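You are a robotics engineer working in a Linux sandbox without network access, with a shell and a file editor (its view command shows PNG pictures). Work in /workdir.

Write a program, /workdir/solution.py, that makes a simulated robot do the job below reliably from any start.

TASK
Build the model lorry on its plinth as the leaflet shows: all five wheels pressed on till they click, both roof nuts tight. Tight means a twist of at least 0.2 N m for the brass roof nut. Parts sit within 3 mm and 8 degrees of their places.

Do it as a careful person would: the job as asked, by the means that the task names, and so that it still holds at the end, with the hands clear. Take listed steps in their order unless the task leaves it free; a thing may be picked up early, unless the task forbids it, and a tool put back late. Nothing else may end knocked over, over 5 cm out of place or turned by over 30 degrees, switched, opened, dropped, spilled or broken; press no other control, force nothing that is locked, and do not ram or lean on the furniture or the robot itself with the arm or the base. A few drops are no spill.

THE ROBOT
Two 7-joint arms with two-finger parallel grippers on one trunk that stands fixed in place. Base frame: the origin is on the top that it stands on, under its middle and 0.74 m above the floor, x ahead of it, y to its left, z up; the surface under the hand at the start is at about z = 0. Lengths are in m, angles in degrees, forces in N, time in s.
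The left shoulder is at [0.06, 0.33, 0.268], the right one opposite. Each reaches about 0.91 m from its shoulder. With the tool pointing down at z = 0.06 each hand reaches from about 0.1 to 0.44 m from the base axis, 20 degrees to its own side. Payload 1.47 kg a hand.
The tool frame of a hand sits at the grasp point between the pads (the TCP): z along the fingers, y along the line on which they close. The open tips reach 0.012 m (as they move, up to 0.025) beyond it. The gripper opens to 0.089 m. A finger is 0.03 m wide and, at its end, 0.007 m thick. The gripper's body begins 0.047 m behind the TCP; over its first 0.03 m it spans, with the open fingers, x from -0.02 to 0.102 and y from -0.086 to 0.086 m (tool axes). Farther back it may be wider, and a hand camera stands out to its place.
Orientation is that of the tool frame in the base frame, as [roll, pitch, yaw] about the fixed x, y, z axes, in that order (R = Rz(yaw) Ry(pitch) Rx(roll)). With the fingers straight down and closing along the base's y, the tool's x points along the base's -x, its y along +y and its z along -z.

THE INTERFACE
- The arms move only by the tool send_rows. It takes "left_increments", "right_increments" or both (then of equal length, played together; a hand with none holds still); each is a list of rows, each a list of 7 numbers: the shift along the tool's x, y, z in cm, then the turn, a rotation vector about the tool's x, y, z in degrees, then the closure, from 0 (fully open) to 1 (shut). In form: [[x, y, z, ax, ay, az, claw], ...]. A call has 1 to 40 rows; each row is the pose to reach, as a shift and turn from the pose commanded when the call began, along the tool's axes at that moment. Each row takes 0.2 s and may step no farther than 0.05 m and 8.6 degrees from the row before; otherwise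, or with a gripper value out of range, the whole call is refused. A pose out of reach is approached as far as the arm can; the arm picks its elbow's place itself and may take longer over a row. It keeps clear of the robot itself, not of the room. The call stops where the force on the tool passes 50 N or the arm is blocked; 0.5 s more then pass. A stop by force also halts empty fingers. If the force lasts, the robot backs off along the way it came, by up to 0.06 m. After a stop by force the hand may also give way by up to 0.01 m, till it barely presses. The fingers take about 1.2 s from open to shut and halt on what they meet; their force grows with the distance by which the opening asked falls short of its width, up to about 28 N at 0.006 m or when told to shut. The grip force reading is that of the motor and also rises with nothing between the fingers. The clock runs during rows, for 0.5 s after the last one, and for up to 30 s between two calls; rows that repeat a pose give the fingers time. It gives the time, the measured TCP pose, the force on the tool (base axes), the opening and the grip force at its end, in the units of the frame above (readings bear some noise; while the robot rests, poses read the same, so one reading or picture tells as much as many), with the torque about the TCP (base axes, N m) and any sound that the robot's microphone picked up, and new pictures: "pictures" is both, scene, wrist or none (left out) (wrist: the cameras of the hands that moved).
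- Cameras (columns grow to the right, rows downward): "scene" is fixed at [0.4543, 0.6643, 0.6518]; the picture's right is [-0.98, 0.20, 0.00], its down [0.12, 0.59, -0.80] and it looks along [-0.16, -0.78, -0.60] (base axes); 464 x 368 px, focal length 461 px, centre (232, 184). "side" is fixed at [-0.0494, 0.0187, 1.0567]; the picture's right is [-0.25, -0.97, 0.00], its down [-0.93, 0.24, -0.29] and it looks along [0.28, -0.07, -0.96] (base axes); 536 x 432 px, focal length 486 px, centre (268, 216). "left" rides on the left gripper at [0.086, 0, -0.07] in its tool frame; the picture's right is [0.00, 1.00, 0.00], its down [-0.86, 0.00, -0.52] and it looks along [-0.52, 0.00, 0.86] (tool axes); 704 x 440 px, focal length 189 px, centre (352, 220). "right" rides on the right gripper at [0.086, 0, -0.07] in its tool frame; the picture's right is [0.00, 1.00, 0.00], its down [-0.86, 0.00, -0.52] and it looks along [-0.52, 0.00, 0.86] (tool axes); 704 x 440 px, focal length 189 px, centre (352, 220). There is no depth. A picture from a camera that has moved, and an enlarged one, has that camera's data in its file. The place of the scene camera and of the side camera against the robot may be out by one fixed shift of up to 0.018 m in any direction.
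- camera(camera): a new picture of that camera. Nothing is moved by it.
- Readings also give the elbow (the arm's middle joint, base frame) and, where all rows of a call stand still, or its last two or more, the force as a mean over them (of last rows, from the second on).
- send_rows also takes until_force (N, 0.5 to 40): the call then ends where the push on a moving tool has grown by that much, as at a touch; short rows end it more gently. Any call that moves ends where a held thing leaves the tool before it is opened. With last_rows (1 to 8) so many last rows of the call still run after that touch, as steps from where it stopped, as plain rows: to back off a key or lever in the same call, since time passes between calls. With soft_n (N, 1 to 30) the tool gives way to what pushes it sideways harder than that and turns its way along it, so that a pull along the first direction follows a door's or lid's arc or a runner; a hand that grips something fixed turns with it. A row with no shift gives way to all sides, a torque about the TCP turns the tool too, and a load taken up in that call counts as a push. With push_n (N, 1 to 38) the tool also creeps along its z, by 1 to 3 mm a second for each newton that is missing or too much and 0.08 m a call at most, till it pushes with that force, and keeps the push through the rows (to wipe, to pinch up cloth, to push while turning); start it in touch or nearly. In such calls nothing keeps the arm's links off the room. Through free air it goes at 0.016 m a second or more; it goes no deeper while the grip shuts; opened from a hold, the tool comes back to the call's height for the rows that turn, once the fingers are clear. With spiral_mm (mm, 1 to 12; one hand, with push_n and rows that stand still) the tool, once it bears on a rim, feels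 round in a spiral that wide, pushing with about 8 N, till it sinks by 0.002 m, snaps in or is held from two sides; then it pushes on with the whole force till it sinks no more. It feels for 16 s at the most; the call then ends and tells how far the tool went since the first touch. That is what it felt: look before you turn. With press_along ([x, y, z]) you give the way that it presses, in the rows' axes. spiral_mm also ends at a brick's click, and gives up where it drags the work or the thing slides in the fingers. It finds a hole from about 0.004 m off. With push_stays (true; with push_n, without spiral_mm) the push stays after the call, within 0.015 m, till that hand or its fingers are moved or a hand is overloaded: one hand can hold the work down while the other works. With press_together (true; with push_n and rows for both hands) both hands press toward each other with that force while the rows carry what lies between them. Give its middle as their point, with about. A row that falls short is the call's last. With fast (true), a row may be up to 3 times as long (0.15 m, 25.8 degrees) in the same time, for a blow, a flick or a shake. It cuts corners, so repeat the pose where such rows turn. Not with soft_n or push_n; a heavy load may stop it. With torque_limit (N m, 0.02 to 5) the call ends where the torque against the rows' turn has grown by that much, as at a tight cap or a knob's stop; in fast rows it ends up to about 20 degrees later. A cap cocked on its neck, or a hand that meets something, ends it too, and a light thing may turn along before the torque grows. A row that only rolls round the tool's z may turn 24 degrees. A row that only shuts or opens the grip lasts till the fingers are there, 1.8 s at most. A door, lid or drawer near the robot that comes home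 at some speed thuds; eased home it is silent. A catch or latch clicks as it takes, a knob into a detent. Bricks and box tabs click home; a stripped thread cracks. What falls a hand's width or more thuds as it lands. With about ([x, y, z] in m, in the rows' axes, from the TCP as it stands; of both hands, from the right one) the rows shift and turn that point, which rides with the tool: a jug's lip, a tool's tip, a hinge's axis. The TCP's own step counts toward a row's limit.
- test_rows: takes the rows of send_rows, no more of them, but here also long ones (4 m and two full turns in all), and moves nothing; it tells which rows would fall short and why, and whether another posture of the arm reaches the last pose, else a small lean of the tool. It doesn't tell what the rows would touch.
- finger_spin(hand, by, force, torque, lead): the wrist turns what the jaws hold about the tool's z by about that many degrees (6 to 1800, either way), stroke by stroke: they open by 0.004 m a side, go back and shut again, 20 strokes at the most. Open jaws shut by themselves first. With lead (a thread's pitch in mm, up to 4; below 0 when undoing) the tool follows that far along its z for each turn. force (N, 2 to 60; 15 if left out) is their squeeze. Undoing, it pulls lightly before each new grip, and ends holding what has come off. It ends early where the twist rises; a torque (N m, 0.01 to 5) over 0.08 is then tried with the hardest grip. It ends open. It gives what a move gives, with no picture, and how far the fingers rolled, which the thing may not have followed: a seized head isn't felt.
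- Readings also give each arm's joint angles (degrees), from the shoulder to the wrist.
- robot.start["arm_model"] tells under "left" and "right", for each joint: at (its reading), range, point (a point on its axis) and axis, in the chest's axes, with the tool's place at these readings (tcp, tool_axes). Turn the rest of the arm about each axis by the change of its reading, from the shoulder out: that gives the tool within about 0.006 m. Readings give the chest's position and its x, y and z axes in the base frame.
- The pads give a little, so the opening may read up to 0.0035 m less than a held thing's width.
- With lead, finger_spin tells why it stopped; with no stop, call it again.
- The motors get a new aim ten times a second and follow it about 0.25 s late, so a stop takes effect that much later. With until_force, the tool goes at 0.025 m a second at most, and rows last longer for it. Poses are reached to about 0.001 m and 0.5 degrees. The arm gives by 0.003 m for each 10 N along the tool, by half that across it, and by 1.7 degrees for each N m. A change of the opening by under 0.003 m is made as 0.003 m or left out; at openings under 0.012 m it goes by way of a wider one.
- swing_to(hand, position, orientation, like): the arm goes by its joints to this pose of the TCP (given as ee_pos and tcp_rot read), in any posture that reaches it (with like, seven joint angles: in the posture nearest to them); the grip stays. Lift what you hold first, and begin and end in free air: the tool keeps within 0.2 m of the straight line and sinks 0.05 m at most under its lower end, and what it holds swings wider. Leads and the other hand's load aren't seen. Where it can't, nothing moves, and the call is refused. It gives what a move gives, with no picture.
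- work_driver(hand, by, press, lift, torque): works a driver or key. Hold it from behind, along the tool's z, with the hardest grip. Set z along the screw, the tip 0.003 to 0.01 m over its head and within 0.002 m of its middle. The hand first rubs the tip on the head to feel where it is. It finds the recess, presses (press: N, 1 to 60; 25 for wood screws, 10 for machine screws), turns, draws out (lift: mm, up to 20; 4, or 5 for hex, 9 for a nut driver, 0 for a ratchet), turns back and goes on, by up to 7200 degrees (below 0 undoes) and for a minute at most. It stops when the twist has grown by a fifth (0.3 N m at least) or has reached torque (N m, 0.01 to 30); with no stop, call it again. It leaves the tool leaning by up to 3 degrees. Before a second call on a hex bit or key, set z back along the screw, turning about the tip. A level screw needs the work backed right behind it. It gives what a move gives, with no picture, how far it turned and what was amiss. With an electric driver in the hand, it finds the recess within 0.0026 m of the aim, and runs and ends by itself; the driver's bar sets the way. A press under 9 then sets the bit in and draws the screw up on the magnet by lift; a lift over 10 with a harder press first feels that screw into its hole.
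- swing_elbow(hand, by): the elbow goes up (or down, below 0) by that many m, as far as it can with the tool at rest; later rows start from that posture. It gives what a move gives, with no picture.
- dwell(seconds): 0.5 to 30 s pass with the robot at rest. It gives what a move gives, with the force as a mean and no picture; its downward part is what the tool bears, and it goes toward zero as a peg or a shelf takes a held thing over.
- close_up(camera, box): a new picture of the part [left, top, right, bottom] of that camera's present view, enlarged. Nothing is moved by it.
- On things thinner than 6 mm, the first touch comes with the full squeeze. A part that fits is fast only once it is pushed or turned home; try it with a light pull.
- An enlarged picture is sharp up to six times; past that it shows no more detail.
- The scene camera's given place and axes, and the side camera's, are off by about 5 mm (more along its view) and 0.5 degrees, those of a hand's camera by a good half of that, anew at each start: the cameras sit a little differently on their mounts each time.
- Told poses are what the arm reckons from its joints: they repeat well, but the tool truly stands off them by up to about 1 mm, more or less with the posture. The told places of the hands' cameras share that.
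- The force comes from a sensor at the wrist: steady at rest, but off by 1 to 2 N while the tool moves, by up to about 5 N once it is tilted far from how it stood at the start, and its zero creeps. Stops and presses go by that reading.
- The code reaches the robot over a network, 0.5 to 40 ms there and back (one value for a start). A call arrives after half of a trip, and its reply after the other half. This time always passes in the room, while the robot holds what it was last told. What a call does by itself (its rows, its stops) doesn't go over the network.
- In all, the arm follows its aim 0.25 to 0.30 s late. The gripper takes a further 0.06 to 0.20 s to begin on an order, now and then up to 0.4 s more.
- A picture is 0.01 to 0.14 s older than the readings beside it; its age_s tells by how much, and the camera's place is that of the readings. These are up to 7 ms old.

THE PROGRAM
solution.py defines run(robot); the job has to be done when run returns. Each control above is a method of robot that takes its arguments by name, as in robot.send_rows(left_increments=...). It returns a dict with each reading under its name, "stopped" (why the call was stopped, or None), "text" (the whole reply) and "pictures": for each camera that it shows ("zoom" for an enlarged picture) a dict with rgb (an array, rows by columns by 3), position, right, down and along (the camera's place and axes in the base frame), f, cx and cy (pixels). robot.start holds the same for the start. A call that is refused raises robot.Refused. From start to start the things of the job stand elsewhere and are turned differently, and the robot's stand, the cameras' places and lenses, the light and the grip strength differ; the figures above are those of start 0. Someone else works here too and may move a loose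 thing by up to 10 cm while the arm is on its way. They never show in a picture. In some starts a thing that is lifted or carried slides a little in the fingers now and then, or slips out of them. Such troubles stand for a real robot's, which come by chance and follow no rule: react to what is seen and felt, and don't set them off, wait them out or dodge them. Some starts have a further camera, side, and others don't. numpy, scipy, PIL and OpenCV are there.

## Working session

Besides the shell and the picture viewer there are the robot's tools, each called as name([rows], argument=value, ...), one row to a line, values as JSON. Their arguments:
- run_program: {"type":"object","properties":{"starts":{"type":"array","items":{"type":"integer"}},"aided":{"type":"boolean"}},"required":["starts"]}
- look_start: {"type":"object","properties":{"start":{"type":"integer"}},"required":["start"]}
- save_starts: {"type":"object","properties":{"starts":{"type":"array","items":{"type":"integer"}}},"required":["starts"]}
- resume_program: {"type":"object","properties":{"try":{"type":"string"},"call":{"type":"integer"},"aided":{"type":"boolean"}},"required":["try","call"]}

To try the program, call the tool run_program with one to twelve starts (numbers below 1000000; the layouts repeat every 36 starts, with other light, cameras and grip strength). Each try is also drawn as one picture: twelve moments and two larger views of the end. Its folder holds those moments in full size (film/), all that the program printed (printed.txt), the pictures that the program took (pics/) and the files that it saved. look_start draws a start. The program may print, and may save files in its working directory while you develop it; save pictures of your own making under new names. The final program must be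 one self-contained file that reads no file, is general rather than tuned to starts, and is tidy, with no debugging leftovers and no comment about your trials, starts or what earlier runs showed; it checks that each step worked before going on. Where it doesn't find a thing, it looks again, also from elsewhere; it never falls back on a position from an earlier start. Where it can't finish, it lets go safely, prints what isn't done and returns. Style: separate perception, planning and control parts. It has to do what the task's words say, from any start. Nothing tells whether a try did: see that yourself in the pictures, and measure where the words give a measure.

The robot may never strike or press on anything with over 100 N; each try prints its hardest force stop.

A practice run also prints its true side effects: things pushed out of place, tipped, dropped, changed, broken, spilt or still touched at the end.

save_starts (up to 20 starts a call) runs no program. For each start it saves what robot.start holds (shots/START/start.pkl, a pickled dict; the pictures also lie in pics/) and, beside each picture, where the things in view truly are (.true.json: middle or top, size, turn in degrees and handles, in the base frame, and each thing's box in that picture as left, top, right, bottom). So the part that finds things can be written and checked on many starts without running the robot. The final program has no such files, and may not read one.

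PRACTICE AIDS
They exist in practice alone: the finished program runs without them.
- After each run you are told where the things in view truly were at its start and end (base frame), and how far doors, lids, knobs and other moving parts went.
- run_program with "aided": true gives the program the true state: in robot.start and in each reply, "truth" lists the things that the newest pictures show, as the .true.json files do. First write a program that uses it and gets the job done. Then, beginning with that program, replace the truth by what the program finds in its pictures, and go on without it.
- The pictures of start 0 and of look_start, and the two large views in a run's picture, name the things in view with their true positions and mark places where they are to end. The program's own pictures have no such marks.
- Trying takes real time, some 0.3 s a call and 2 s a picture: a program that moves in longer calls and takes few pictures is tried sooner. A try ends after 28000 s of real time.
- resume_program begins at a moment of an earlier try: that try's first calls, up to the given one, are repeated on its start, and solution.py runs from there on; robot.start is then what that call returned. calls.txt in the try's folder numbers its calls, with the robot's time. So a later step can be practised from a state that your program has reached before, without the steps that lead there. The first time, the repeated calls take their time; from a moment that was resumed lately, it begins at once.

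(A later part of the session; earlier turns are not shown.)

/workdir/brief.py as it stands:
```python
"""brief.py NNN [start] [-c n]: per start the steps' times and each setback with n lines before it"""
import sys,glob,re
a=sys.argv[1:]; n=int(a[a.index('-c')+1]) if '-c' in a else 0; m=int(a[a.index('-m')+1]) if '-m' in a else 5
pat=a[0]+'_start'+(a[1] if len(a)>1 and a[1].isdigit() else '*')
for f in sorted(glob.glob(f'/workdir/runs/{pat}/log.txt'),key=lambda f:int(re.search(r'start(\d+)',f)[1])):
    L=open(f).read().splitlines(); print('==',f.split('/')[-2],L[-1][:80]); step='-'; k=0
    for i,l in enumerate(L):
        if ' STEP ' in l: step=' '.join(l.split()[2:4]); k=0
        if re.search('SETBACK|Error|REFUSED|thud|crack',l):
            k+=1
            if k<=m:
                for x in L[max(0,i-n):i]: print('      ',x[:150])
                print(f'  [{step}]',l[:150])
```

run_program(starts=[321,329,330,331,333,334,335,361,368,364,348,351])

```text
start 321: the program ran to its end; ended at 1250 s after 838 calls; force stops 0; side effects: none; picture: runs/044_start321/film.png
truly, at the start (base frame, m): lorry chassis middle [0.21, -0.517, 0.067], turned 170.0 degrees; small clockwork unit middle [0.194, -0.049, 0.019], turned 115.0 degrees; teal bonnet middle [0.345, -0.343, 0.016], turned -81.0 degrees; brass radiator middle [0.608, -0.107, 0.021], turned 86.0 degrees; red cab seat middle [0.185, -0.278, 0.02], turned -36.0 degrees; cream cab roof middle [0.271, -0.331, 0.005], turned 82.0 degrees; wooden load bed middle [0.459, -0.523, 0.025], turned -83.0 degrees; teal sideboard middle [0.144, -0.682, 0.024], turned -83.0 degrees; teal sideboard middle [0.18, -0.678, 0.024], turned -83.0 degrees; cream tailboard middle [0.216, -0.673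, 0.024], turned -83.0 degrees; lorry wheel middle [0.386, -0.19, 0.026], turned -94.0 degrees; lorry wheel middle [0.38, -0.266, 0.026], turned -94.0 degrees; lorry wheel middle [0.432, -0.194, 0.026], turned -94.0 degrees; lorry wheel middle [0.426, -0.27, 0.026], turned -94.0 degrees; steering wheel middle [0.468, -0.415, 0.005], turned 93.0 degrees; brass roof nut middle [0.389, -0.46, 0.007], turned -40.0 degrees
truly, at the end (base frame, m): lorry chassis middle [0.29, -0.58, 0.067], turned 152.0 degrees; small clockwork unit middle [0.364, -0.618, 0.075], turned 152.0 degrees; teal bonnet middle [0.365, -0.618, 0.072], turned 153.0 degrees; brass radiator middle [0.387, -0.631, 0.077], turned 153.0 degrees; red cab seat middle [0.298, -0.584, 0.076], turned 152.0 degrees; cream cab roof middle [0.315, -0.592, 0.119], turned 63.0 degrees; wooden load bed middle [0.234, -0.551, 0.081], turned 153.0 degrees; teal sideboard middle [0.25, -0.534, 0.076], turned -27.0 degrees; teal sideboard middle [0.229, -0.575, 0.076], turned -27.0 degrees; cream tailboard middle [0.195, -0.531, 0.076], turned 63.0 degrees; lorry wheel middle [0.247, -0.511, 0.045], turned -28.0 degrees; lorry wheel middle [0.345, -0.655, 0.045], turned 152.0 degrees; lorry wheel middle [0.209, -0.585, 0.045], turned -28.0 degrees; lorry wheel middle [0.383, -0.582, 0.045], turned 152.0 degrees; steering wheel middle [0.329, -0.6, 0.093], turned 15.0 degrees; brass roof nut middle [0.302, -0.616, 0.13], turned -68.0 degrees
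At the radiator: the right hand touched something on its way.
At the radiator: the radiator is not as it was in the hand.
At the radiator: the right hand touched something on its way.
At the steering wheel: the fingers missed the steering wheel.
The lorry is built.

start 329: the program ran to its end; ended at 1183 s after 786 calls; force stops 0; side effects: none; picture: runs/044_start329/film.png
truly, at the start (base frame, m): lorry chassis middle [0.332, -0.376, 0.067], turned 89.0 degrees; small clockwork unit middle [0.565, -0.099, 0.019], turned -20.0 degrees; teal bonnet middle [0.425, -0.117, 0.016], turned -91.0 degrees; brass radiator middle [0.431, -0.441, 0.021], turned 118.0 degrees; red cab seat middle [0.493, -0.059, 0.02], turned 43.0 degrees; cream cab roof middle [0.501, -0.416, 0.005], turned -94.0 degrees; wooden load bed middle [0.468, -0.558, 0.025], turned 34.0 degrees; teal sideboard middle [0.222, -0.569, 0.024], turned -97.0 degrees; teal sideboard middle [0.258, -0.573, 0.024], turned -97.0 degrees; cream tailboard middle [0.294, -0.578, 0.024], turned -97.0 degrees; lorry wheel middle [0.278, -0.093, 0.026], turned -94.0 degrees; lorry wheel middle [0.273, -0.169, 0.026], turned -94.0 degrees; lorry wheel middle [0.324, -0.097, 0.026], turned -94.0 degrees; lorry wheel middle [0.319, -0.172, 0.026], turned -94.0 degrees; steering wheel middle [0.21, -0.351, 0.005], turned -30.0 degrees; brass roof nut middle [0.354, -0.692, 0.007], turned 102.0 degrees
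truly, at the end (base frame, m): lorry chassis middle [0.35, -0.398, 0.067], turned 74.0 degrees; small clockwork unit middle [0.328, -0.478, 0.075], turned -106.0 degrees; teal bonnet middle [0.328, -0.478, 0.072], turned -106.0 degrees; brass radiator middle [0.321, -0.503, 0.077], turned -106.0 degrees; red cab seat middle [0.348, -0.405, 0.076], turned 74.0 degrees; cream cab roof middle [0.344, -0.424, 0.119], turned -16.0 degrees; wooden load bed middle [0.368, -0.337, 0.081], turned 73.0 degrees; teal sideboard middle [0.388, -0.35, 0.076], turned -106.0 degrees; teal sideboard middle [0.344, -0.336, 0.076], turned -107.0 degrees; cream tailboard middle [0.381, -0.295, 0.076], turned -16.0 degrees; lorry wheel middle [0.288, -0.466, 0.045], turned -106.0 degrees; lorry wheel middle [0.41, -0.342, 0.045], turned 74.0 degrees; lorry wheel middle [0.33, -0.319, 0.045], turned 74.0 degrees; lorry wheel middle [0.368, -0.489, 0.045], turned -106.0 degrees; steering wheel middle [0.338, -0.44, 0.093], turned 14.0 degrees; brass roof nut middle [0.318, -0.417, 0.13], turned 114.0 degrees
At the radiator: the radiator slipped from the right hand.
The lorry is built.

start 330: the program ran to its end; ended at 978 s after 695 calls; force stops 0; side effects: none; picture: runs/044_start330/film.png
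truly, at the start (base frame, m): lorry chassis middle [0.242, -0.081, 0.067], turned 175.0 degrees; small clockwork unit middle [0.125, 0.053, 0.019], turned -61.0 degrees; teal bonnet middle [0.171, 0.27, 0.016], turned -164.0 degrees; brass radiator middle [0.251, 0.009, 0.021], turned 90.0 degrees; red cab seat middle [0.457, 0.29, 0.02], turned -107.0 degrees; cream cab roof middle [0.456, 0.001, 0.005], turned 120.0 degrees; wooden load bed middle [0.404, -0.428, 0.025], turned -77.0 degrees; teal sideboard middle [0.217, -0.325, 0.024], turned -80.0 degrees; teal sideboard middle [0.253, -0.318, 0.024], turned -80.0 degrees; cream tailboard middle [0.288, -0.312, 0.024], turned -80.0 degrees; lorry wheel middle [0.364, 0.205, 0.026], turned -125.0 degrees; lorry wheel middle [0.321, 0.143, 0.026], turned -125.0 degrees; lorry wheel middle [0.402, 0.179, 0.026], turned -125.0 degrees; lorry wheel middle [0.358, 0.117, 0.026], turned -125.0 degrees; steering wheel middle [0.465, 0.098, 0.005], turned -60.0 degrees; brass roof nut middle [0.494, -0.339, 0.007], turned 120.0 degrees
truly, at the end (base frame, m): lorry chassis middle [0.242, -0.08, 0.067], turned 175.0 degrees; small clockwork unit middle [0.325, -0.087, 0.075], turned -6.0 degrees; teal bonnet middle [0.325, -0.087, 0.072], turned 174.0 degrees; brass radiator middle [0.351, -0.09, 0.077], turned -5.0 degrees; red cab seat middle [0.251, -0.08, 0.076], turned 174.0 degrees; cream cab roof middle [0.27, -0.082, 0.119], turned 84.0 degrees; wooden load bed middle [0.179, -0.074, 0.081], turned 174.0 degrees; teal sideboard middle [0.183, -0.097, 0.076], turned -5.0 degrees; teal sideboard middle [0.188, -0.052, 0.076], turned -5.0 degrees; cream tailboard middle [0.136, -0.07, 0.076], turned -96.0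 degrees; lorry wheel middle [0.168, -0.114, 0.045], turned -5.0 degrees; lorry wheel middle [0.321, -0.129, 0.045], turned 175.0 degrees; lorry wheel middle [0.176, -0.032, 0.045], turned 175.0 degrees; lorry wheel middle [0.329, -0.046, 0.045], turned -5.0 degrees; steering wheel middle [0.286, -0.084, 0.093], turned -110.0 degrees; brass roof nut middle [0.266, -0.108, 0.13], turned 153.0 degrees
The lorry is built.

start 331: the program ran to its end; ended at 1143 s after 749 calls; force stops 0; side effects: none; picture: runs/044_start331/film.png
truly, at the start (base frame, m): lorry chassis middle [0.37, -0.39, 0.067], turned 77.0 degrees; small clockwork unit middle [0.442, -0.14, 0.019], turned 22.0 degrees; teal bonnet middle [0.585, -0.103, 0.016], turned 147.0 degrees; brass radiator middle [0.309, -0.191, 0.021], turned -74.0 degrees; red cab seat middle [0.502, -0.349, 0.02], turned -106.0 degrees; cream cab roof middle [0.499, -0.46, 0.005], turned -94.0 degrees; wooden load bed middle [0.388, -0.72, 0.025], turned 98.0 degrees; teal sideboard middle [0.177, -0.619, 0.024], turned -110.0 degrees; teal sideboard middle [0.21, -0.632, 0.024], turned -110.0 degrees; cream tailboard middle [0.244, -0.645, 0.024], turned -110.0 degrees; lorry wheel middle [0.158, -0.138, 0.026], turned -78.0 degrees; lorry wheel middle [0.174, -0.212, 0.026], turned -78.0 degrees; lorry wheel middle [0.203, -0.128, 0.026], turned -78.0 degrees; lorry wheel middle [0.219, -0.202, 0.026], turned -78.0 degrees; steering wheel middle [0.431, -0.08, 0.005], turned 59.0 degrees; brass roof nut middle [0.235, -0.433, 0.007], turned -96.0 degrees
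truly, at the end (base frame, m): lorry chassis middle [0.366, -0.389, 0.067], turned 74.0 degrees; small clockwork unit middle [0.343, -0.47, 0.075], turned -106.0 degrees; teal bonnet middle [0.344, -0.469, 0.072], turned 74.0 degrees; brass radiator middle [0.336, -0.495, 0.077], turned 74.0 degrees; red cab seat middle [0.364, -0.397, 0.076], turned 74.0 degrees; cream cab roof middle [0.359, -0.416, 0.119], turned -16.0 degrees; wooden load bed middle [0.384, -0.329, 0.081], turned 74.0 degrees; teal sideboard middle [0.405, -0.341, 0.076], turned -106.0 degrees; teal sideboard middle [0.361, -0.328, 0.076], turned -106.0 degrees; cream tailboard middle [0.396, -0.286, 0.076], turned 164.0 degrees; lorry wheel middle [0.426, -0.334, 0.045], turned -106.0 degrees; lorry wheel middle [0.346, -0.311, 0.045], turned 74.0 degrees; lorry wheel middle [0.383, -0.481, 0.045], turned -106.0 degrees; lorry wheel middle [0.304, -0.458, 0.045], turned 74.0 degrees; steering wheel middle [0.354, -0.432, 0.093], turned -95.0 degrees; brass roof nut middle [0.334, -0.408, 0.13], turned 25.0 degrees
At the nut: the fingers missed the nut.
At the nut: the nut slipped from the left hand.
The lorry is built.

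start 333: the program ran to its end; ended at 1157 s after 780 calls; force stops 0; side effects: none; picture: runs/044_start333/film.png
truly, at the start (base frame, m): lorry chassis middle [0.22, -0.372, 0.067], turned -80.0 degrees; small clockwork unit middle [0.471, -0.276, 0.019], turned -36.0 degrees; teal bonnet middle [0.354, -0.419, 0.016], turned 79.0 degrees; brass radiator middle [0.566, -0.107, 0.021], turned -31.0 degrees; red cab seat middle [0.448, -0.061, 0.02], turned -47.0 degrees; cream cab roof middle [0.439, -0.455, 0.005], turned 15.0 degrees; wooden load bed middle [0.458, -0.666, 0.025], turned -177.0 degrees; teal sideboard middle [0.236, -0.644, 0.024], turned -83.0 degrees; teal sideboard middle [0.271, -0.64, 0.024], turned -83.0 degrees; cream tailboard middle [0.307, -0.636, 0.024], turned -84.0 degrees; lorry wheel middle [0.267, -0.107, 0.026], turned -67.0 degrees; lorry wheel middle [0.296, -0.177, 0.026], turned -67.0 degrees; lorry wheel middle [0.309, -0.089, 0.026], turned -67.0 degrees; lorry wheel middle [0.338, -0.159, 0.026], turned -67.0 degrees; steering wheel middle [0.311, -0.014, 0.005], turned 142.0 degrees; brass roof nut middle [0.36, -0.49, 0.007], turned 40.0 degrees
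truly, at the end (base frame, m): lorry chassis middle [0.339, -0.41, 0.067], turned -111.0 degrees; small clockwork unit middle [0.368, -0.332, 0.075], turned -110.0 degrees; teal bonnet middle [0.368, -0.332, 0.072], turned 69.0 degrees; brass radiator middle [0.378, -0.307, 0.077], turned 69.0 degrees; red cab seat middle [0.342, -0.402, 0.076], turned -110.0 degrees; cream cab roof middle [0.349, -0.385, 0.119], turned -20.0 degrees; wooden load bed middle [0.317, -0.47, 0.081], turned -109.0 degrees; teal sideboard middle [0.297, -0.457, 0.076], turned -109.0 degrees; teal sideboard middle [0.341, -0.472, 0.076], turned -109.0 degrees; cream tailboard middle [0.303, -0.512, 0.076], turned -20.0 degrees; lorry wheel middle [0.33, -0.318, 0.045], turned -111.0 degrees; lorry wheel middle [0.276, -0.461, 0.045], turned -111.0 degrees; lorry wheel middle [0.407, -0.347, 0.045], turned -111.0 degrees; lorry wheel middle [0.354, -0.49, 0.045], turned -111.0 degrees; steering wheel middle [0.355, -0.369, 0.093], turned -148.0 degrees; brass roof nut middle [0.324, -0.376, 0.13], turned -164.0 degrees
At the clockwork unit: the clockwork unit slipped from the right hand.
The lorry is built.

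start 334: the program ran to its end; ended at 1111 s after 694 calls; force stops 0; side effects: none; picture: runs/044_start334/film.png
truly, at the start (base frame, m): lorry chassis middle [0.359, -0.021, 0.067], turned 90.0 degrees; small clockwork unit middle [0.174, 0.148, 0.019], turned 180.0 degrees; teal bonnet middle [0.372, 0.193, 0.016], turned -85.0 degrees; brass radiator middle [0.285, 0.167, 0.021], turned 35.0 degrees; red cab seat middle [0.362, 0.306, 0.02], turned -58.0 degrees; cream cab roof middle [0.138, 0.019, 0.005], turned -2.0 degrees; wooden load bed middle [0.316, -0.409, 0.025], turned 175.0 degrees; teal sideboard middle [0.205, -0.217, 0.024], turned -87.0 degrees; teal sideboard middle [0.241, -0.215, 0.024], turned -87.0 degrees; cream tailboard middle [0.277, -0.213, 0.024], turned -87.0 degrees; lorry wheel middle [0.215, 0.326, 0.026], turned -86.0 degrees; lorry wheel middle [0.22, 0.25, 0.026], turned -86.0 degrees; lorry wheel middle [0.261, 0.329, 0.026], turned -86.0 degrees; lorry wheel middle [0.266, 0.253, 0.026], turned -86.0 degrees; steering wheel middle [0.136, 0.254, 0.005], turned 173.0 degrees; brass roof nut middle [0.447, -0.17, 0.007], turned -173.0 degrees
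truly, at the end (base frame, m): lorry chassis middle [0.359, -0.021, 0.067], turned 90.0 degrees; small clockwork unit middle [0.359, -0.104, 0.075], turned 90.0 degrees; teal bonnet middle [0.36, -0.104, 0.072], turned -90.0 degrees; brass radiator middle [0.359, -0.13, 0.077], turned -90.0 degrees; red cab seat middle [0.36, -0.028, 0.076], turned 89.0 degrees; cream cab roof middle [0.359, -0.048, 0.119], turned 0.0 degrees; wooden load bed middle [0.36, 0.043, 0.081], turned 90.0 degrees; teal sideboard middle [0.337, 0.037, 0.076], turned -90.0 degrees; teal sideboard middle [0.383, 0.037, 0.076], turned -90.0 degrees; cream tailboard middle [0.36, 0.087, 0.076], turned 0.0 degrees; lorry wheel middle [0.318, 0.049, 0.045], turned 90.0 degrees; lorry wheel middle [0.318, -0.104, 0.045], turned 90.0 degrees; lorry wheel middle [0.401, 0.049, 0.045], turned 90.0 degrees; lorry wheel middle [0.401, -0.104, 0.045], turned -90.0 degrees; steering wheel middle [0.359, -0.065, 0.093], turned -156.0 degrees; brass roof nut middle [0.333, -0.048, 0.13], turned 46.0 degrees
The lorry is built.

start 335: the program ran to its end; ended at 1019 s after 686 calls; force stops 0; side effects: none; picture: runs/044_start335/film.png
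truly, at the start (base frame, m): lorry chassis middle [0.36, -0.05, 0.067], turned -90.0 degrees; small clockwork unit middle [0.372, 0.277, 0.019], turned -174.0 degrees; teal bonnet middle [0.28, 0.219, 0.016], turned 98.0 degrees; brass radiator middle [0.467, 0.059, 0.021], turned -19.0 degrees; red cab seat middle [0.411, 0.205, 0.02], turned 150.0 degrees; cream cab roof middle [0.675, -0.329, 0.005], turned 8.0 degrees; wooden load bed middle [0.45, -0.408, 0.025], turned -41.0 degrees; teal sideboard middle [0.178, -0.173, 0.024], turned -76.0 degrees; teal sideboard middle [0.213, -0.165, 0.024], turned -76.0 degrees; cream tailboard middle [0.248, -0.156, 0.024], turned -76.0 degrees; lorry wheel middle [0.115, 0.194, 0.026], turned -77.0 degrees; lorry wheel middle [0.132, 0.12, 0.026], turned -77.0 degrees; lorry wheel middle [0.16, 0.205, 0.026], turned -77.0 degrees; lorry wheel middle [0.177, 0.131, 0.026], turned -77.0 degrees; steering wheel middle [0.128, -0.004, 0.005], turned -53.0 degrees; brass roof nut middle [0.566, -0.33, 0.007], turned 43.0 degrees
truly, at the end (base frame, m): lorry chassis middle [0.36, -0.05, 0.067], turned -90.0 degrees; small clockwork unit middle [0.36, 0.033, 0.075], turned 90.0 degrees; teal bonnet middle [0.361, 0.033, 0.072], turned 90.0 degrees; brass radiator middle [0.36, 0.059, 0.077], turned 90.0 degrees; red cab seat middle [0.36, -0.042, 0.076], turned -90.0 degrees; cream cab roof middle [0.361, -0.024, 0.119], turned 0.0 degrees; wooden load bed middle [0.36, -0.113, 0.081], turned -89.0 degrees; teal sideboard middle [0.338, -0.108, 0.076], turned -89.0 degrees; teal sideboard middle [0.384, -0.107, 0.076], turned -89.0 degrees; cream tailboard middle [0.361, -0.157, 0.076], turned 0.0 degrees; lorry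 wheel middle [0.402, -0.12, 0.045], turned 90.0 degrees; lorry wheel middle [0.401, 0.033, 0.045], turned -90.0 degrees; lorry wheel middle [0.319, -0.12, 0.045], turned 90.0 degrees; lorry wheel middle [0.318, 0.033, 0.045], turned -90.0 degrees; steering wheel middle [0.36, -0.006, 0.093], turned -23.0 degrees; brass roof nut middle [0.334, -0.023, 0.13], turned -22.0 degrees
At the roof: the roof is not where it was.
The lorry is built.

start 361: the program ran to its end; ended at 1206 s after 796 calls; force stops 0; side effects: none; picture: runs/044_start361/film.png
truly, at the start (base frame, m): lorry chassis middle [0.196, -0.171, 0.067], turned 178.0 degrees; small clockwork unit middle [0.124, 0.202, 0.019], turned 76.0 degrees; teal bonnet middle [0.366, 0.157, 0.016], turned 23.0 degrees; brass radiator middle [0.185, 0.197, 0.021], turned 148.0 degrees; red cab seat middle [0.192, 0.048, 0.02], turned 94.0 degrees; cream cab roof middle [0.408, -0.042, 0.005], turned -97.0 degrees; wooden load bed middle [0.396, -0.339, 0.025], turned 80.0 degrees; teal sideboard middle [0.198, -0.299, 0.024], turned -91.0 degrees; teal sideboard middle [0.234, -0.3, 0.024], turned -91.0 degrees; cream tailboard middle [0.27, -0.301, 0.024], turned -91.0 degrees; lorry wheel middle [0.254, 0.216, 0.026], turned -90.0 degrees; lorry wheel middle [0.255, 0.14, 0.026], turned -90.0 degrees; lorry wheel middle [0.3, 0.216, 0.026], turned -90.0 degrees; lorry wheel middle [0.301, 0.14, 0.026], turned -90.0 degrees; steering wheel middle [0.336, 0.026, 0.005], turned 56.0 degrees; brass roof nut middle [0.399, -0.176, 0.007], turned 24.0 degrees
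truly, at the end (base frame, m): lorry chassis middle [0.223, -0.102, 0.067], turned -148.0 degrees; small clockwork unit middle [0.293, -0.057, 0.075], turned -148.0 degrees; teal bonnet middle [0.294, -0.057, 0.072], turned 33.0 degrees; brass radiator middle [0.316, -0.043, 0.077], turned -148.0 degrees; red cab seat middle [0.23, -0.099, 0.076], turned -147.0 degrees; cream cab roof middle [0.246, -0.088, 0.119], turned 122.0 degrees; wooden load bed middle [0.17, -0.137, 0.081], turned -148.0 degrees; teal sideboard middle [0.188, -0.153, 0.076], turned 33.0 degrees; teal sideboard middle [0.162, -0.115, 0.076], turned 33.0 degrees; cream tailboard middle [0.132, -0.161, 0.076], turned -58.0 degrees; lorry wheel middle [0.186, -0.175, 0.045], turned 32.0 degrees; lorry wheel middle [0.315, -0.093, 0.045], turned 32.0 degrees; lorry wheel middle [0.142, -0.105, 0.045], turned 32.0 degrees; lorry wheel middle [0.271, -0.023, 0.045], turned -148.0 degrees; steering wheel middle [0.26, -0.079, 0.093], turned 57.0 degrees; brass roof nut middle [0.232, -0.066, 0.13], turned 128.0 degrees
At the clockwork unit: no way for the right arm.
At the clockwork unit: no way for the right arm.
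At the sideboard: no way to set the sideboard down.
At the sideboard: the left hand did not arrive.
The lorry is built.

start 368: the program ran to its end; ended at 1003 s after 674 calls; force stops 0; side effects: none; picture: runs/044_start368/film.png
truly, at the start (base frame, m): lorry chassis middle [0.31, 0.0, 0.067], turned -90.0 degrees; small clockwork unit middle [0.141, 0.064, 0.019], turned 1.0 degrees; teal bonnet middle [0.391, 0.315, 0.016], turned -13.0 degrees; brass radiator middle [0.133, 0.199, 0.021], turned 154.0 degrees; red cab seat middle [0.204, 0.127, 0.02], turned -116.0 degrees; cream cab roof middle [0.189, -0.14, 0.005], turned -94.0 degrees; wooden load bed middle [0.433, -0.282, 0.025], turned -26.0 degrees; teal sideboard middle [0.172, -0.248, 0.024], turned -102.0 degrees; teal sideboard middle [0.207, -0.256, 0.024], turned -102.0 degrees; cream tailboard middle [0.242, -0.263, 0.024], turned -102.0 degrees; lorry wheel middle [0.22, 0.311, 0.026], turned -67.0 degrees; lorry wheel middle [0.25, 0.241, 0.026], turned -67.0 degrees; lorry wheel middle [0.262, 0.329, 0.026], turned -67.0 degrees; lorry wheel middle [0.292, 0.259, 0.026], turned -67.0 degrees; steering wheel middle [0.174, -0.053, 0.005], turned -1.0 degrees; brass roof nut middle [0.439, -0.192, 0.007], turned -96.0 degrees
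truly, at the end (base frame, m): lorry chassis middle [0.31, -0.001, 0.067], turned -90.0 degrees; small clockwork unit middle [0.311, 0.082, 0.075], turned -90.0 degrees; teal bonnet middle [0.311, 0.083, 0.072], turned -91.0 degrees; brass radiator middle [0.311, 0.109, 0.077], turned -91.0 degrees; red cab seat middle [0.31, 0.008, 0.076], turned -90.0 degrees; cream cab roof middle [0.311, 0.026, 0.119], turned 180.0 degrees; wooden load bed middle [0.31, -0.064, 0.081], turned -90.0 degrees; teal sideboard middle [0.333, -0.058, 0.076], turned 89.0 degrees; teal sideboard middle [0.287, -0.057, 0.076], turned -91.0 degrees; cream tailboard middle [0.309, -0.108, 0.076], turned 179.0 degrees; lorry wheel middle [0.351, -0.071, 0.045], turned 90.0 degrees; lorry wheel middle [0.352, 0.082, 0.045], turned -90.0 degrees; lorry wheel middle [0.268, -0.07, 0.045], turned -90.0 degrees; lorry wheel middle [0.269, 0.083, 0.045], turned 90.0 degrees; steering wheel middle [0.31, 0.043, 0.093], turned -61.0 degrees; brass roof nut middle [0.284, 0.027, 0.13], turned 50.0 degrees
At the seat: the seat is not where it was.
The lorry is built.

start 364: the program ran to its end; ended at 970 s after 693 calls; force stops 0; side effects: none; picture: runs/044_start364/film.png
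truly, at the start (base frame, m): lorry chassis middle [0.186, -0.085, 0.067], turned 116.0 degrees; small clockwork unit middle [0.371, 0.103, 0.019], turned 109.0 degrees; teal bonnet middle [0.563, 0.149, 0.016], turned 33.0 degrees; brass radiator middle [0.492, -0.015, 0.021], turned -27.0 degrees; red cab seat middle [0.339, 0.019, 0.02], turned -39.0 degrees; cream cab roof middle [0.426, -0.15, 0.005], turned 34.0 degrees; wooden load bed middle [0.223, -0.294, 0.025], turned -81.0 degrees; teal sideboard middle [0.361, -0.264, 0.024], turned -119.0 degrees; teal sideboard middle [0.392, -0.281, 0.024], turned -119.0 degrees; cream tailboard middle [0.424, -0.299, 0.024], turned -119.0 degrees; lorry wheel middle [0.327, 0.276, 0.026], turned -115.0 degrees; lorry wheel middle [0.295, 0.207, 0.026], turned -115.0 degrees; lorry wheel middle [0.368, 0.257, 0.026], turned -115.0 degrees; lorry wheel middle [0.337, 0.188, 0.026], turned -115.0 degrees; steering wheel middle [0.408, 0.019, 0.005], turned -19.0 degrees; brass roof nut middle [0.332, -0.116, 0.007], turned 107.0 degrees
truly, at the end (base frame, m): lorry chassis middle [0.206, -0.064, 0.067], turned 101.0 degrees; small clockwork unit middle [0.222, -0.146, 0.075], turned 101.0 degrees; teal bonnet middle [0.223, -0.145, 0.072], turned -79.0 degrees; brass radiator middle [0.228, -0.171, 0.077], turned -79.0 degrees; red cab seat middle [0.208, -0.071, 0.076], turned 101.0 degrees; cream cab roof middle [0.212, -0.09, 0.119], turned 11.0 degrees; wooden load bed middle [0.193, -0.001, 0.081], turned 101.0 degrees; teal sideboard middle [0.217, -0.003, 0.076], turned -79.0 degrees; teal sideboard middle [0.172, -0.012, 0.076], turned -79.0 degrees; cream tailboard middle [0.185, 0.042, 0.076],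 turned 11.0 degrees; lorry wheel middle [0.151, -0.003, 0.045], turned 101.0 degrees; lorry wheel middle [0.232, 0.013, 0.045], turned -79.0 degrees; lorry wheel middle [0.181, -0.153, 0.045], turned 101.0 degrees; lorry wheel middle [0.263, -0.137, 0.045], turned -79.0 degrees; steering wheel middle [0.214, -0.107, 0.093], turned 36.0 degrees; brass roof nut middle [0.186, -0.095, 0.13], turned 70.0 degrees
The lorry is built.

start 348: the program ran to its end; ended at 1236 s after 811 calls; force stops 0; side effects: none; picture: runs/044_start348/film.png
truly, at the start (base frame, m): lorry chassis middle [0.221, -0.062, 0.067], turned 167.0 degrees; small clockwork unit middle [0.314, 0.275, 0.019], turned 98.0 degrees; teal bonnet middle [0.242, 0.094, 0.016], turned 171.0 degrees; brass radiator middle [0.389, -0.001, 0.021], turned -15.0 degrees; red cab seat middle [0.455, 0.329, 0.02], turned -167.0 degrees; cream cab roof middle [0.439, 0.106, 0.005], turned 107.0 degrees; wooden load bed middle [0.365, -0.368, 0.025], turned 163.0 degrees; teal sideboard middle [0.187, -0.298, 0.024], turned -74.0 degrees; teal sideboard middle [0.222, -0.288, 0.024], turned -74.0 degrees; cream tailboard middle [0.256, -0.278, 0.024], turned -74.0 degrees; lorry wheel middle [0.075, 0.226, 0.026], turned -93.0 degrees; lorry wheel middle [0.072, 0.15, 0.026], turned -93.0 degrees; lorry wheel middle [0.121, 0.224, 0.026], turned -93.0 degrees; lorry wheel middle [0.118, 0.148, 0.026], turned -93.0 degrees; steering wheel middle [0.309, 0.062, 0.005], turned 22.0 degrees; brass roof nut middle [0.463, -0.038, 0.007], turned 154.0 degrees
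truly, at the end (base frame, m): lorry chassis middle [0.221, -0.061, 0.067], turned 167.0 degrees; small clockwork unit middle [0.303, -0.08, 0.075], turned -13.0 degrees; teal bonnet middle [0.302, -0.08, 0.072], turned 167.0 degrees; brass radiator middle [0.328, -0.086, 0.077], turned -13.0 degrees; red cab seat middle [0.23, -0.063, 0.076], turned 167.0 degrees; cream cab roof middle [0.248, -0.068, 0.119], turned 77.0 degrees; wooden load bed middle [0.16, -0.047, 0.081], turned 168.0 degrees; teal sideboard middle [0.161, -0.071, 0.076], turned 168.0 degrees; teal sideboard middle [0.171, -0.026, 0.076], turned 168.0 degrees; cream tailboard middle [0.117, -0.038, 0.076], turned -103.0 degrees; lorry wheel middle [0.144, -0.086, 0.045], turned -13.0 degrees; lorry wheel middle [0.293, -0.12, 0.045], turned 167.0 degrees; lorry wheel middle [0.162, -0.005, 0.045], turned 167.0 degrees; lorry wheel middle [0.312, -0.039, 0.045], turned -13.0 degrees; steering wheel middle [0.264, -0.071, 0.093], turned 99.0 degrees; brass roof nut middle [0.242, -0.092, 0.13], turned 136.0 degrees
At the wheel: the right hand cannot get down there.
At the wheel: the right hand cannot get down there.
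At the roof: the fingers missed the roof.
The lorry is built.

start 351: the program ran to its end; ended at 1128 s after 723 calls; force stops 0; side effects: none; picture: runs/044_start351/film.png
truly, at the start (base frame, m): lorry chassis middle [0.207, -0.485, 0.067], turned -20.0 degrees; small clockwork unit middle [0.463, -0.317, 0.019], turned -6.0 degrees; teal bonnet middle [0.55, -0.203, 0.016], turned -59.0 degrees; brass radiator middle [0.414, -0.13, 0.021], turned -72.0 degrees; red cab seat middle [0.266, -0.068, 0.02], turned 1.0 degrees; cream cab roof middle [0.447, -0.42, 0.005], turned 80.0 degrees; wooden load bed middle [0.082, -0.654, 0.025], turned 116.0 degrees; teal sideboard middle [0.289, -0.678, 0.024], turned -102.0 degrees; teal sideboard middle [0.324, -0.686, 0.024], turned -102.0 degrees; cream tailboard middle [0.359, -0.694, 0.024], turned -103.0 degrees; lorry wheel middle [0.237, -0.174, 0.026], turned -102.0 degrees; lorry wheel middle [0.221, -0.248, 0.026], turned -102.0 degrees; lorry wheel middle [0.282, -0.183, 0.026], turned -102.0 degrees; lorry wheel middle [0.266, -0.258, 0.026], turned -102.0 degrees; steering wheel middle [0.401, -0.266, 0.005], turned -135.0 degrees; brass roof nut middle [0.379, -0.458, 0.007], turned 107.0 degrees
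truly, at the end (base frame, m): lorry chassis middle [0.32, -0.531, 0.067], turned -23.0 degrees; small clockwork unit middle [0.244, -0.499, 0.075], turned -23.0 degrees; teal bonnet middle [0.244, -0.499, 0.072], turned 157.0 degrees; brass radiator middle [0.22, -0.488, 0.077], turned -23.0 degrees; red cab seat middle [0.313, -0.529, 0.076], turned -23.0 degrees; cream cab roof middle [0.296, -0.522, 0.119], turned 67.0 degrees; wooden load bed middle [0.379, -0.556, 0.081], turned -23.0 degrees; teal sideboard middle [0.365, -0.575, 0.076], turned -24.0 degrees; teal sideboard middle [0.383, -0.533, 0.076], turned -23.0 degrees; cream tailboard middle [0.42, -0.574, 0.076], turned -113.0 degrees; lorry wheel middle [0.26, -0.461, 0.045], turned -23.0 degrees; lorry wheel middle [0.401, -0.521, 0.045], turned 157.0 degrees; lorry wheel middle [0.228, -0.537, 0.045], turned 157.0 degrees; lorry wheel middle [0.368, -0.597, 0.045], turned 157.0 degrees; steering wheel middle [0.28, -0.514, 0.093], turned -128.0 degrees; brass roof nut middle [0.306, -0.497, 0.13], turned 76.0 degrees
At the wheel: the chassis is not where it was.
The lorry is built.
```

```bash
cd /workdir; python brief.py 044 -m 6; for f in runs/044_start*/log.txt; do echo "$(basename $(dirname $f)) snaps $(grep -c 'snap' $f) noclick $(grep -c 'squeezed [0-9.]* 0' $f) cracks $(grep -c crack $f) maxweight $(grep ' weight ' $f | grep -v 'chassis\|rack' | awk '{print $NF}' | sort -g | tail -1)"; done; grep -h ' weight ' runs/044_start*/log.txt | grep -v 'chassis\|rack' | awk '{print $NF}' | sort -g | uniq -c | tr '\n' ';'
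```

```text
== 044_start321 838 END real 2518 cpu 287 fitted 16
  [5 radiator] 371 SETBACK the right hand touched something on its way
  [5 radiator] 376 SETBACK the radiator is not as it was in the hand
  [5 radiator] 382 SETBACK the right hand touched something on its way
  [7 steering] 471 SETBACK the fingers missed the steering wheel
== 044_start329 786 END real 2293 cpu 227 fitted 16
  [5 radiator] 303 SETBACK the radiator slipped from the right hand
== 044_start330 695 END real 1937 cpu 138 fitted 16
== 044_start331 749 END real 2232 cpu 228 fitted 16
  [15 nut] 644 SETBACK the fingers missed the nut
  [15 nut] 664 SETBACK the nut slipped from the left hand
== 044_start333 780 END real 2314 cpu 242 fitted 16
  [4 clockwork] 322    ! send_rows stopped in row 7 (right hand): the held thing left the tool; the commanded pose is now the measured one thud
  [4 clockwork] 322 SETBACK the clockwork unit slipped from the right hand
== 044_start334 694 END real 2137 cpu 221 fitted 16
== 044_start335 686 END real 1990 cpu 161 fitted 16
  [13 roof] 498 SETBACK the roof is not where it was
== 044_start348 811 END real 2329 cpu 228 fitted 16
  [3 wheel] 219 SETBACK the right hand cannot get down there
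  [3 wheel] 221 SETBACK the right hand cannot get down there
  [13 roof] 605 SETBACK the fingers missed the roof
== 044_start351 723 END real 2263 cpu 283 fitted 16
  [1 wheel] 163 SETBACK the chassis is not where it was
== 044_start361 786 END real 2293 cpu 212 fitted 16
  [4 clockwork] 272    REFUSED swing_to [  84.    2.    0.  122.   -3.   41. -171.] it found no way there; nothing moved
  [4 clockwork] 273    REFUSED swing_to [  84.    2.    0.  122.   -3.   41. -171.] it found no way there; nothing moved
  [4 clockwork] 274    REFUSED swing_to [  84.    2.    0.  122.   -3.   41. -171.] it found no way there; nothing moved
  [4 clockwork] 275    REFUSED swing_to [  84.    2.    0.  122.   -3.   41. -171.] it found no way there; nothing moved
  [4 clockwork] 276    REFUSED swing_to [  84.    2.    0.  122.   -3.   41. -171.] it found no way there; nothing moved
  [4 clockwork] 276 SETBACK no way for the right arm
  [12 sideboard] 549 SETBACK no way to set the sideboard down
  [12 sideboard] 558 SETBACK the left hand did not arrive
== 044_start364 693 END real 1888 cpu 128 fitted 16
== 044_start368 674 END real 1955 cpu 151 fitted 16
  [8 seat] 355 SETBACK the seat is not where it was
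044_start321 snaps 5 noclick 0 cracks 0 maxweight 1.1
044_start329 snaps 5 noclick 0 cracks 0 maxweight 1.4
044_start330 snaps 5 noclick 0 cracks 0 maxweight 1.0
044_start331 snaps 5 noclick 0 cracks 0 maxweight 1.1
044_start333 snaps 5 noclick 0 cracks 0 maxweight 1.2
044_start334 snaps 5 noclick 0 cracks 0 maxweight 1.1
044_start335 snaps 5 noclick 0 cracks 0 maxweight 0.9
044_start348 snaps 5 noclick 0 cracks 0 maxweight 0.9
044_start351 snaps 5 noclick 0 cracks 0 maxweight 1.0
044_start361 snaps 5 noclick 0 cracks 0 maxweight 0.7
044_start364 snaps 5 noclick 0 cracks 0 maxweight 1.1
044_start368 snaps 5 noclick 0 cracks 0 maxweight 1.2
      1 -0.5;      3 -0.2;      3 -0.1;      5 0.0;     16 0.1;     19 0.2;     15 0.3;     25 0.4;     31 0.5;     31 0.6;     21 0.7;     13 0.8;     10 0.9;      6 1.0;      6 1.1;      2 1.2;      1 1.4;
```

```bash
cd /workdir; for f in runs/044_start*/log.txt; do echo "== $(basename $(dirname $f))"; grep -B3 "released" $f | grep -A0 "stroke" | cut -c1-110; grep "torque" $f | cut -c1-150 | tail -4; done | head -90; cat final.py
```

```text
== 044_start321
757   stroke 20 z 154.9 w 24.5 [-0.9 -0.4 -0.4] [0.02, -0.22, -0.07] [ -39.  -16.   -3.  146.   -1.   50. -111
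--
830   stroke 25 z 155.0 w 24.5 [-1.2 -0.1 -0.8] [0.06, -0.24, -0.13] [ -48.  -12.   -1.  143.   -0.   50. -114
752    ! send_rows stopped in row 5 (right hand): the torque grew by the amount asked; the commanded pose is now the measured one None
757    ! send_rows stopped in row 8 (right hand): the torque grew by the amount asked; the commanded pose is now the measured one None
825    ! send_rows stopped in row 5 (right hand): the torque grew by the amount asked; the commanded pose is now the measured one None
830    ! send_rows stopped in row 9 (right hand): the torque grew by the amount asked; the commanded pose is now the measured one None
== 044_start329
704   stroke 27 z 154.8 w 24.4 [0.  0.1 0.5] [-0.03, -0.06, -0.07] [ -19.  -23.    1.  152.    0.   51. -112.]
--
779   stroke 24 z 155.3 w 24.4 [0.2 0.1 0.7] [-0.03, 0.01, -0.07] [ -21.  -36.    3.  161.    2.   55. -116.]
699    ! send_rows stopped in row 5 (right hand): the torque grew by the amount asked; the commanded pose is now the measured one None
704    ! send_rows stopped in row 10 (right hand): the torque grew by the amount asked; the commanded pose is now the measured on None
774    ! send_rows stopped in row 5 (right hand): the torque grew by the amount asked; the commanded pose is now the measured one None
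779    ! send_rows stopped in row 9 (right hand): the torque grew by the amount asked; the commanded pose is now the measured one None
== 044_start330
611   stroke 24 z 154.9 w 24.5 [ 0.1  0.6 -0.3] [-0.11, -0.02, -0.11] [  49.  -18.    3.  148.    1.   50. -11
--
687   stroke 31 z 155.4 w 24.5 [-0.2  0.   0.3] [-0.01, -0.04, -0.02] [ -47.    8.  -18.  121.    3.   52. -11
606    ! send_rows stopped in row 5 (right hand): the torque grew by the amount asked; the commanded pose is now the measured one None
611    ! send_rows stopped in row 9 (right hand): the torque grew by the amount asked; the commanded pose is now the measured one None
682    ! send_rows stopped in row 6 (left hand): the torque grew by the amount asked; the commanded pose is now the measured one None
687    ! send_rows stopped in row 12 (left hand): the torque grew by the amount asked; the commanded pose is now the measured one None
== 044_start331
627   stroke 5 z 154.8 w 24.4 [-0.5 -0.8  0.3] [0.11, -0.04, -0.05] [ -12.  -20.   -4.  150.   -2.   50. -130.
--
742   stroke 23 z 155.1 w 24.4 [-0.2 -1.   0.4] [0.05, -0.03, -0.09] [ -20.  -32.    4.  159.    3.   53. -115
622    ! send_rows stopped in row 6 (right hand): the torque grew by the amount asked; the commanded pose is now the measured one None
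627    ! send_rows stopped in row 3 (right hand): the torque grew by the amount asked; the commanded pose is now the measured one None
737    ! send_rows stopped in row 5 (right hand): the torque grew by the amount asked; the commanded pose is now the measured one None
742    ! send_rows stopped in row 9 (right hand): the torque grew by the amount asked; the commanded pose is now the measured one None
== 044_start333
670   stroke 32 z 154.7 w 24.5 [ 0.7 -0.5 -0.5] [0.07, 0.14, -0.05] [ -13.  -37.    3.  162.    3.   55. -100.
--
773   stroke 26 z 154.9 w 24.5 [ 1.5 -0.3 -0.4] [0.07, 0.19, -0.04] [ -12.  -24.    1.  153.    0.   51. -106.
665    ! send_rows stopped in row 5 (right hand): the torque grew by the amount asked; the commanded pose is now the measured one None
670    ! send_rows stopped in row 12 (right hand): the torque grew by the amount asked; the commanded pose is now the measured on None
768    ! send_rows stopped in row 6 (right hand): the torque grew by the amount asked; the commanded pose is now the measured one None
773    ! send_rows stopped in row 10 (right hand): the torque grew by the amount asked; the commanded pose is now the measured on None
== 044_start334
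612   stroke 19 z 154.7 w 24.4 [-0.1  0.3 -0.5] [0.04, -0.06, -0.07] [ -43.   10.   -7.  117.    2.   53. -121
--
686   stroke 32 z 154.4 w 24.4 [ 0.5  0.  -0.5] [0.0, 0.05, -0.08] [ -33.    5.  -22.  125.    2.   51. -114.]
607    ! send_rows stopped in row 5 (left hand): the torque grew by the amount asked; the commanded pose is now the measured one None
612    ! send_rows stopped in row 8 (left hand): the torque grew by the amount asked; the commanded pose is now the measured one None
681    ! send_rows stopped in row 5 (left hand): the torque grew by the amount asked; the commanded pose is now the measured one None
686    ! send_rows stopped in row 12 (left hand): the torque grew by the amount asked; the commanded pose is now the measured one None
== 044_start335
605   stroke 40 z 154.9 w 24.5 [-0.4  0.4  0.4] [-0.06, -0.04, -0.04] [ 31.  -6.  17. 136.   2.  50. -93.]
--
678   stroke 18 z 154.6 w 24.5 [0.1 1.2 0.6] [-0.04, -0.12, -0.06] [  21.    1.   22.  129.   -0.   50. -119.]
600    ! send_rows stopped in row 5 (right hand): the torque grew by the amount asked; the commanded pose is now the measured one None
605    ! send_rows stopped in row 15 (right hand): the torque grew by the amount asked; the commanded pose is now the measured on None
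673    ! send_rows stopped in row 5 (right hand): the torque grew by the amount asked; the commanded pose is now the measured one None
678    ! send_rows stopped in row 7 (right hand): the torque grew by the amount asked; the commanded pose is now the measured one None
== 044_start348
709   stroke 33 z 154.7 w 24.3 [-1.6  0.2  0.5] [0.15, -0.15, -0.02] [ -28.   -5.  -34.  134.   -3.   50. -102
--
803   stroke 16 z 155.4 w 24.3 [0.5 0.1 0.7] [-0.02, -0.13, -0.11] [ -38.    4.  -29.  126.    3.   51. -128.]
704    ! send_rows stopped in row 6 (left hand): the torque grew by the amount asked; the commanded pose is now the measured one None
709    ! send_rows stopped in row 12 (left hand): the torque grew by the amount asked; the commanded pose is now the measured one None
798    ! send_rows stopped in row 5 (left hand): the torque grew by the amount asked; the commanded pose is now the measured one None
803    ! send_rows stopped in row 7 (left hand): the torque grew by the amount asked; the commanded pose is now the measured one None
== 044_start351
644   stroke 11 z 155.2 w 24.4 [ 0.1  0.  -0.2] [-0.03, 0.01, -0.13] [ -41.  -26.   -3.  154.   -2.   51. -122
--
716   stroke 16 z 154.5 w 24.4 [ 0.4 -0.5 -0.7] [0.0, 0.12, -0.1] [ -37.  -29.    2.  157.    2.   52. -125.]
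639    ! send_rows stopped in row 5 (right hand): the torque grew by the amount asked; the commanded pose is now the measured one None
644    ! send_rows stopped in row 5 (right hand): the torque grew by the amount asked; the commanded pose is now the measured one None
711    ! send_rows stopped in row 5 (right hand): the torque grew by the amount asked; the commanded pose is now the measured one None
716    ! send_rows stopped in row 7 (right hand): the torque grew by the amount asked; the commanded pose is now the measured one None
== 044_start361
695   stroke 24 z 154.9 w 24.4 [ 0.   0.  -1.3] [-0.03, -0.01, -0.06] [ -33.   -2.  -34.  132.   -2.   50. -11
--
778   stroke 8 z 155.0 w 24.4 [ 0.7  0.  -0.8] [0.02, 0.05, -0.02] [ -51.    8.  -15.  121.    3.   52. -135.]
690    ! send_rows stopped in row 6 (left hand): the torque grew by the amount asked; the commanded pose is now the measured one None
695    ! send_rows stopped in row 9 (left hand): the torque grew by the amount asked; the commanded pose is now the measured one None
773    ! send_rows stopped in row 4 (left hand): the torque grew by the amount asked; the commanded pose is now the measured one None
778    ! send_rows stopped in row 4 (left hand): the torque grew by the amount asked; the commanded pose is now the measured one None
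== 044_start364
612   stroke 26 z 154.2 w 24.3 [ 0.6 -0.3  0.4] [0.0, 0.05, -0.08] [ -37.    2.  -30.  128.    1.   50. -117.]
--
685   stroke 37 z 154.2 w 24.3 [0.  0.4 0.6] [0.0, 0.0, -0.09] [-39.   0. -35. 129.   0.  50. -96.]
607    ! send_rows stopped in row 6 (left hand): the torque grew by the amount asked; the commanded pose is now the measured one None
612    ! send_rows stopped in row 10 (left hand): the torque grew by the amount asked; the commanded pose is now the measured one None
680    ! send_rows stopped in row 5 (left hand): the torque grew by the amount asked; the commanded pose is now the measured one None
685    ! send_rows stopped in row 13 (left hand): the torque grew by the amount asked; the commanded pose is now the measured one None
== 044_start368
588   stroke 26 z 154.5 w 24.4 [-0.1 -0.1  0.3] [0.0, -0.04, -0.12] [ -51.  -12.   -2.  142.   -1.   50. -117.
"""builds the clean solution.py (no trace) from src/ and lints it"""
import glob,re,ast,collections,sys
s=''.join(open(f).read() for f in sorted(glob.glob('/workdir/src/*.py')))
s=s.replace('\n\ndef trace(*details):\n    pass\n','')
s=re.sub(r'^ +trace\(.*\n','',s,flags=re.M)
assert 'trace' not in s
out=sys.argv[1] if len(sys.argv)>1 else '/workdir/solution.py'
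open(out,'w').write(s); tree=ast.parse(s)
words=collections.Counter(re.findall(r'[A-Za-z_]\w*',s))
for n in ast.walk(tree):
    names=[n.name] if isinstance(n,(ast.FunctionDef,ast.ClassDef)) else [n.id] if isinstance(n,ast.Name) and isinstance(n.ctx,ast.Store) else [n.attr] if isinstance(n,ast.Attribute) and isinstance(n.ctx,ast.Store) else [n.asname or n.name] if isinstance(n,ast.alias) else []
    for x in names:
        if words[x]<2 and x not in('run','_'): print('unused',x,n.lineno)
for f in ast.walk(tree):
    if isinstance(f,ast.FunctionDef):
        load={n.id for n in ast.walk(f) if isinstance(n,ast.Name) and isinstance(n.ctx,ast.Load)}
        for x in {n.id for n in ast.walk(f) if isinstance(n,ast.Name) and isinstance(n.ctx,ast.Store)}|{a.arg for a in f.args.args}:
            if x not in load and not x.startswith('_') and x!='self': print('unused local',f.name,x)
L=s.splitlines(); print(len(L),'lines;',sum(len(l)>120 for l in L),'over 120;',sum(len(l)>125 for l in L),'over 125; longest',max(map(len,L)))
```

```bash
cd /workdir && python final.py && wc -l solution.py && grep -n -i -E "trace|debug|trial|earlier run|start [0-9]" solution.py | head -20; sed -n 1,80p solution.py
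```

```text
3176 lines; 0 over 120; 0 over 125; longest 120
3176 solution.py
"""Builds the model lorry shown on the leaflet with a two-armed robot.

The file is laid out as: geometry, the kit, perception, planning, control and the job itself.
Lengths are in metres and angles in radians, except in the kit's drawings, which are in millimetres.
"""
import heapq
import itertools
from collections import Counter
from contextlib import contextmanager
from dataclasses import dataclass, field, replace
from functools import cached_property, lru_cache

import cv2
import numpy as np
from scipy import ndimage
from scipy.spatial import ConvexHull
from scipy.spatial.transform import Rotation

# ======================================================================================
# Geometry
# ======================================================================================

MM = 1e-3
DEG = np.pi / 180
X, Y, Z = np.eye(3)


def pose(position=(0, 0, 0), rotation=np.eye(3)):
    matrix = np.eye(4)
    matrix[:3, :3] = rotation
    matrix[:3, 3] = position
    return matrix


def turn(axis, angle):
    return Rotation.from_rotvec(np.multiply(axis, angle)).as_matrix()


def upending(down):
    """The least rotation that makes a direction point down."""
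    return Rotation.align_vectors([-Z], [down])[0].as_matrix()


def straighten(matrix):
    """The rotation nearest to a matrix of rounded figures."""
    left, _, right = np.linalg.svd(matrix)
    return left @ right


def from_twist(twist):
    """The pose for a shift and a rotation vector."""
    return pose(twist[:3], Rotation.from_rotvec(twist[3:]).as_matrix())


def to_twist(matrix):
    return np.r_[matrix[:3, 3], Rotation.from_matrix(matrix[:3, :3]).as_rotvec()]


def inverse(matrix):
    return pose(-matrix[:3, :3].T @ matrix[:3, 3], matrix[:3, :3].T)


def carry(matrix, points):
    """Points of a frame, told in the frame in which that one has the given pose."""
    return np.asarray(points, float) @ matrix[:3, :3].T + matrix[:3, 3]


def shifted(matrix, offset):
    return pose(matrix[:3, 3] + offset, matrix[:3, :3])


def raised(matrix, level):
    """A pose lifted to a level, unless it is higher."""
    return shifted(matrix, max(level - matrix[2, 3], 0) * Z)


def unit(vectors):
    return vectors / np.maximum(np.linalg.norm(vectors, axis=-1, keepdims=True), 1e-12)
```

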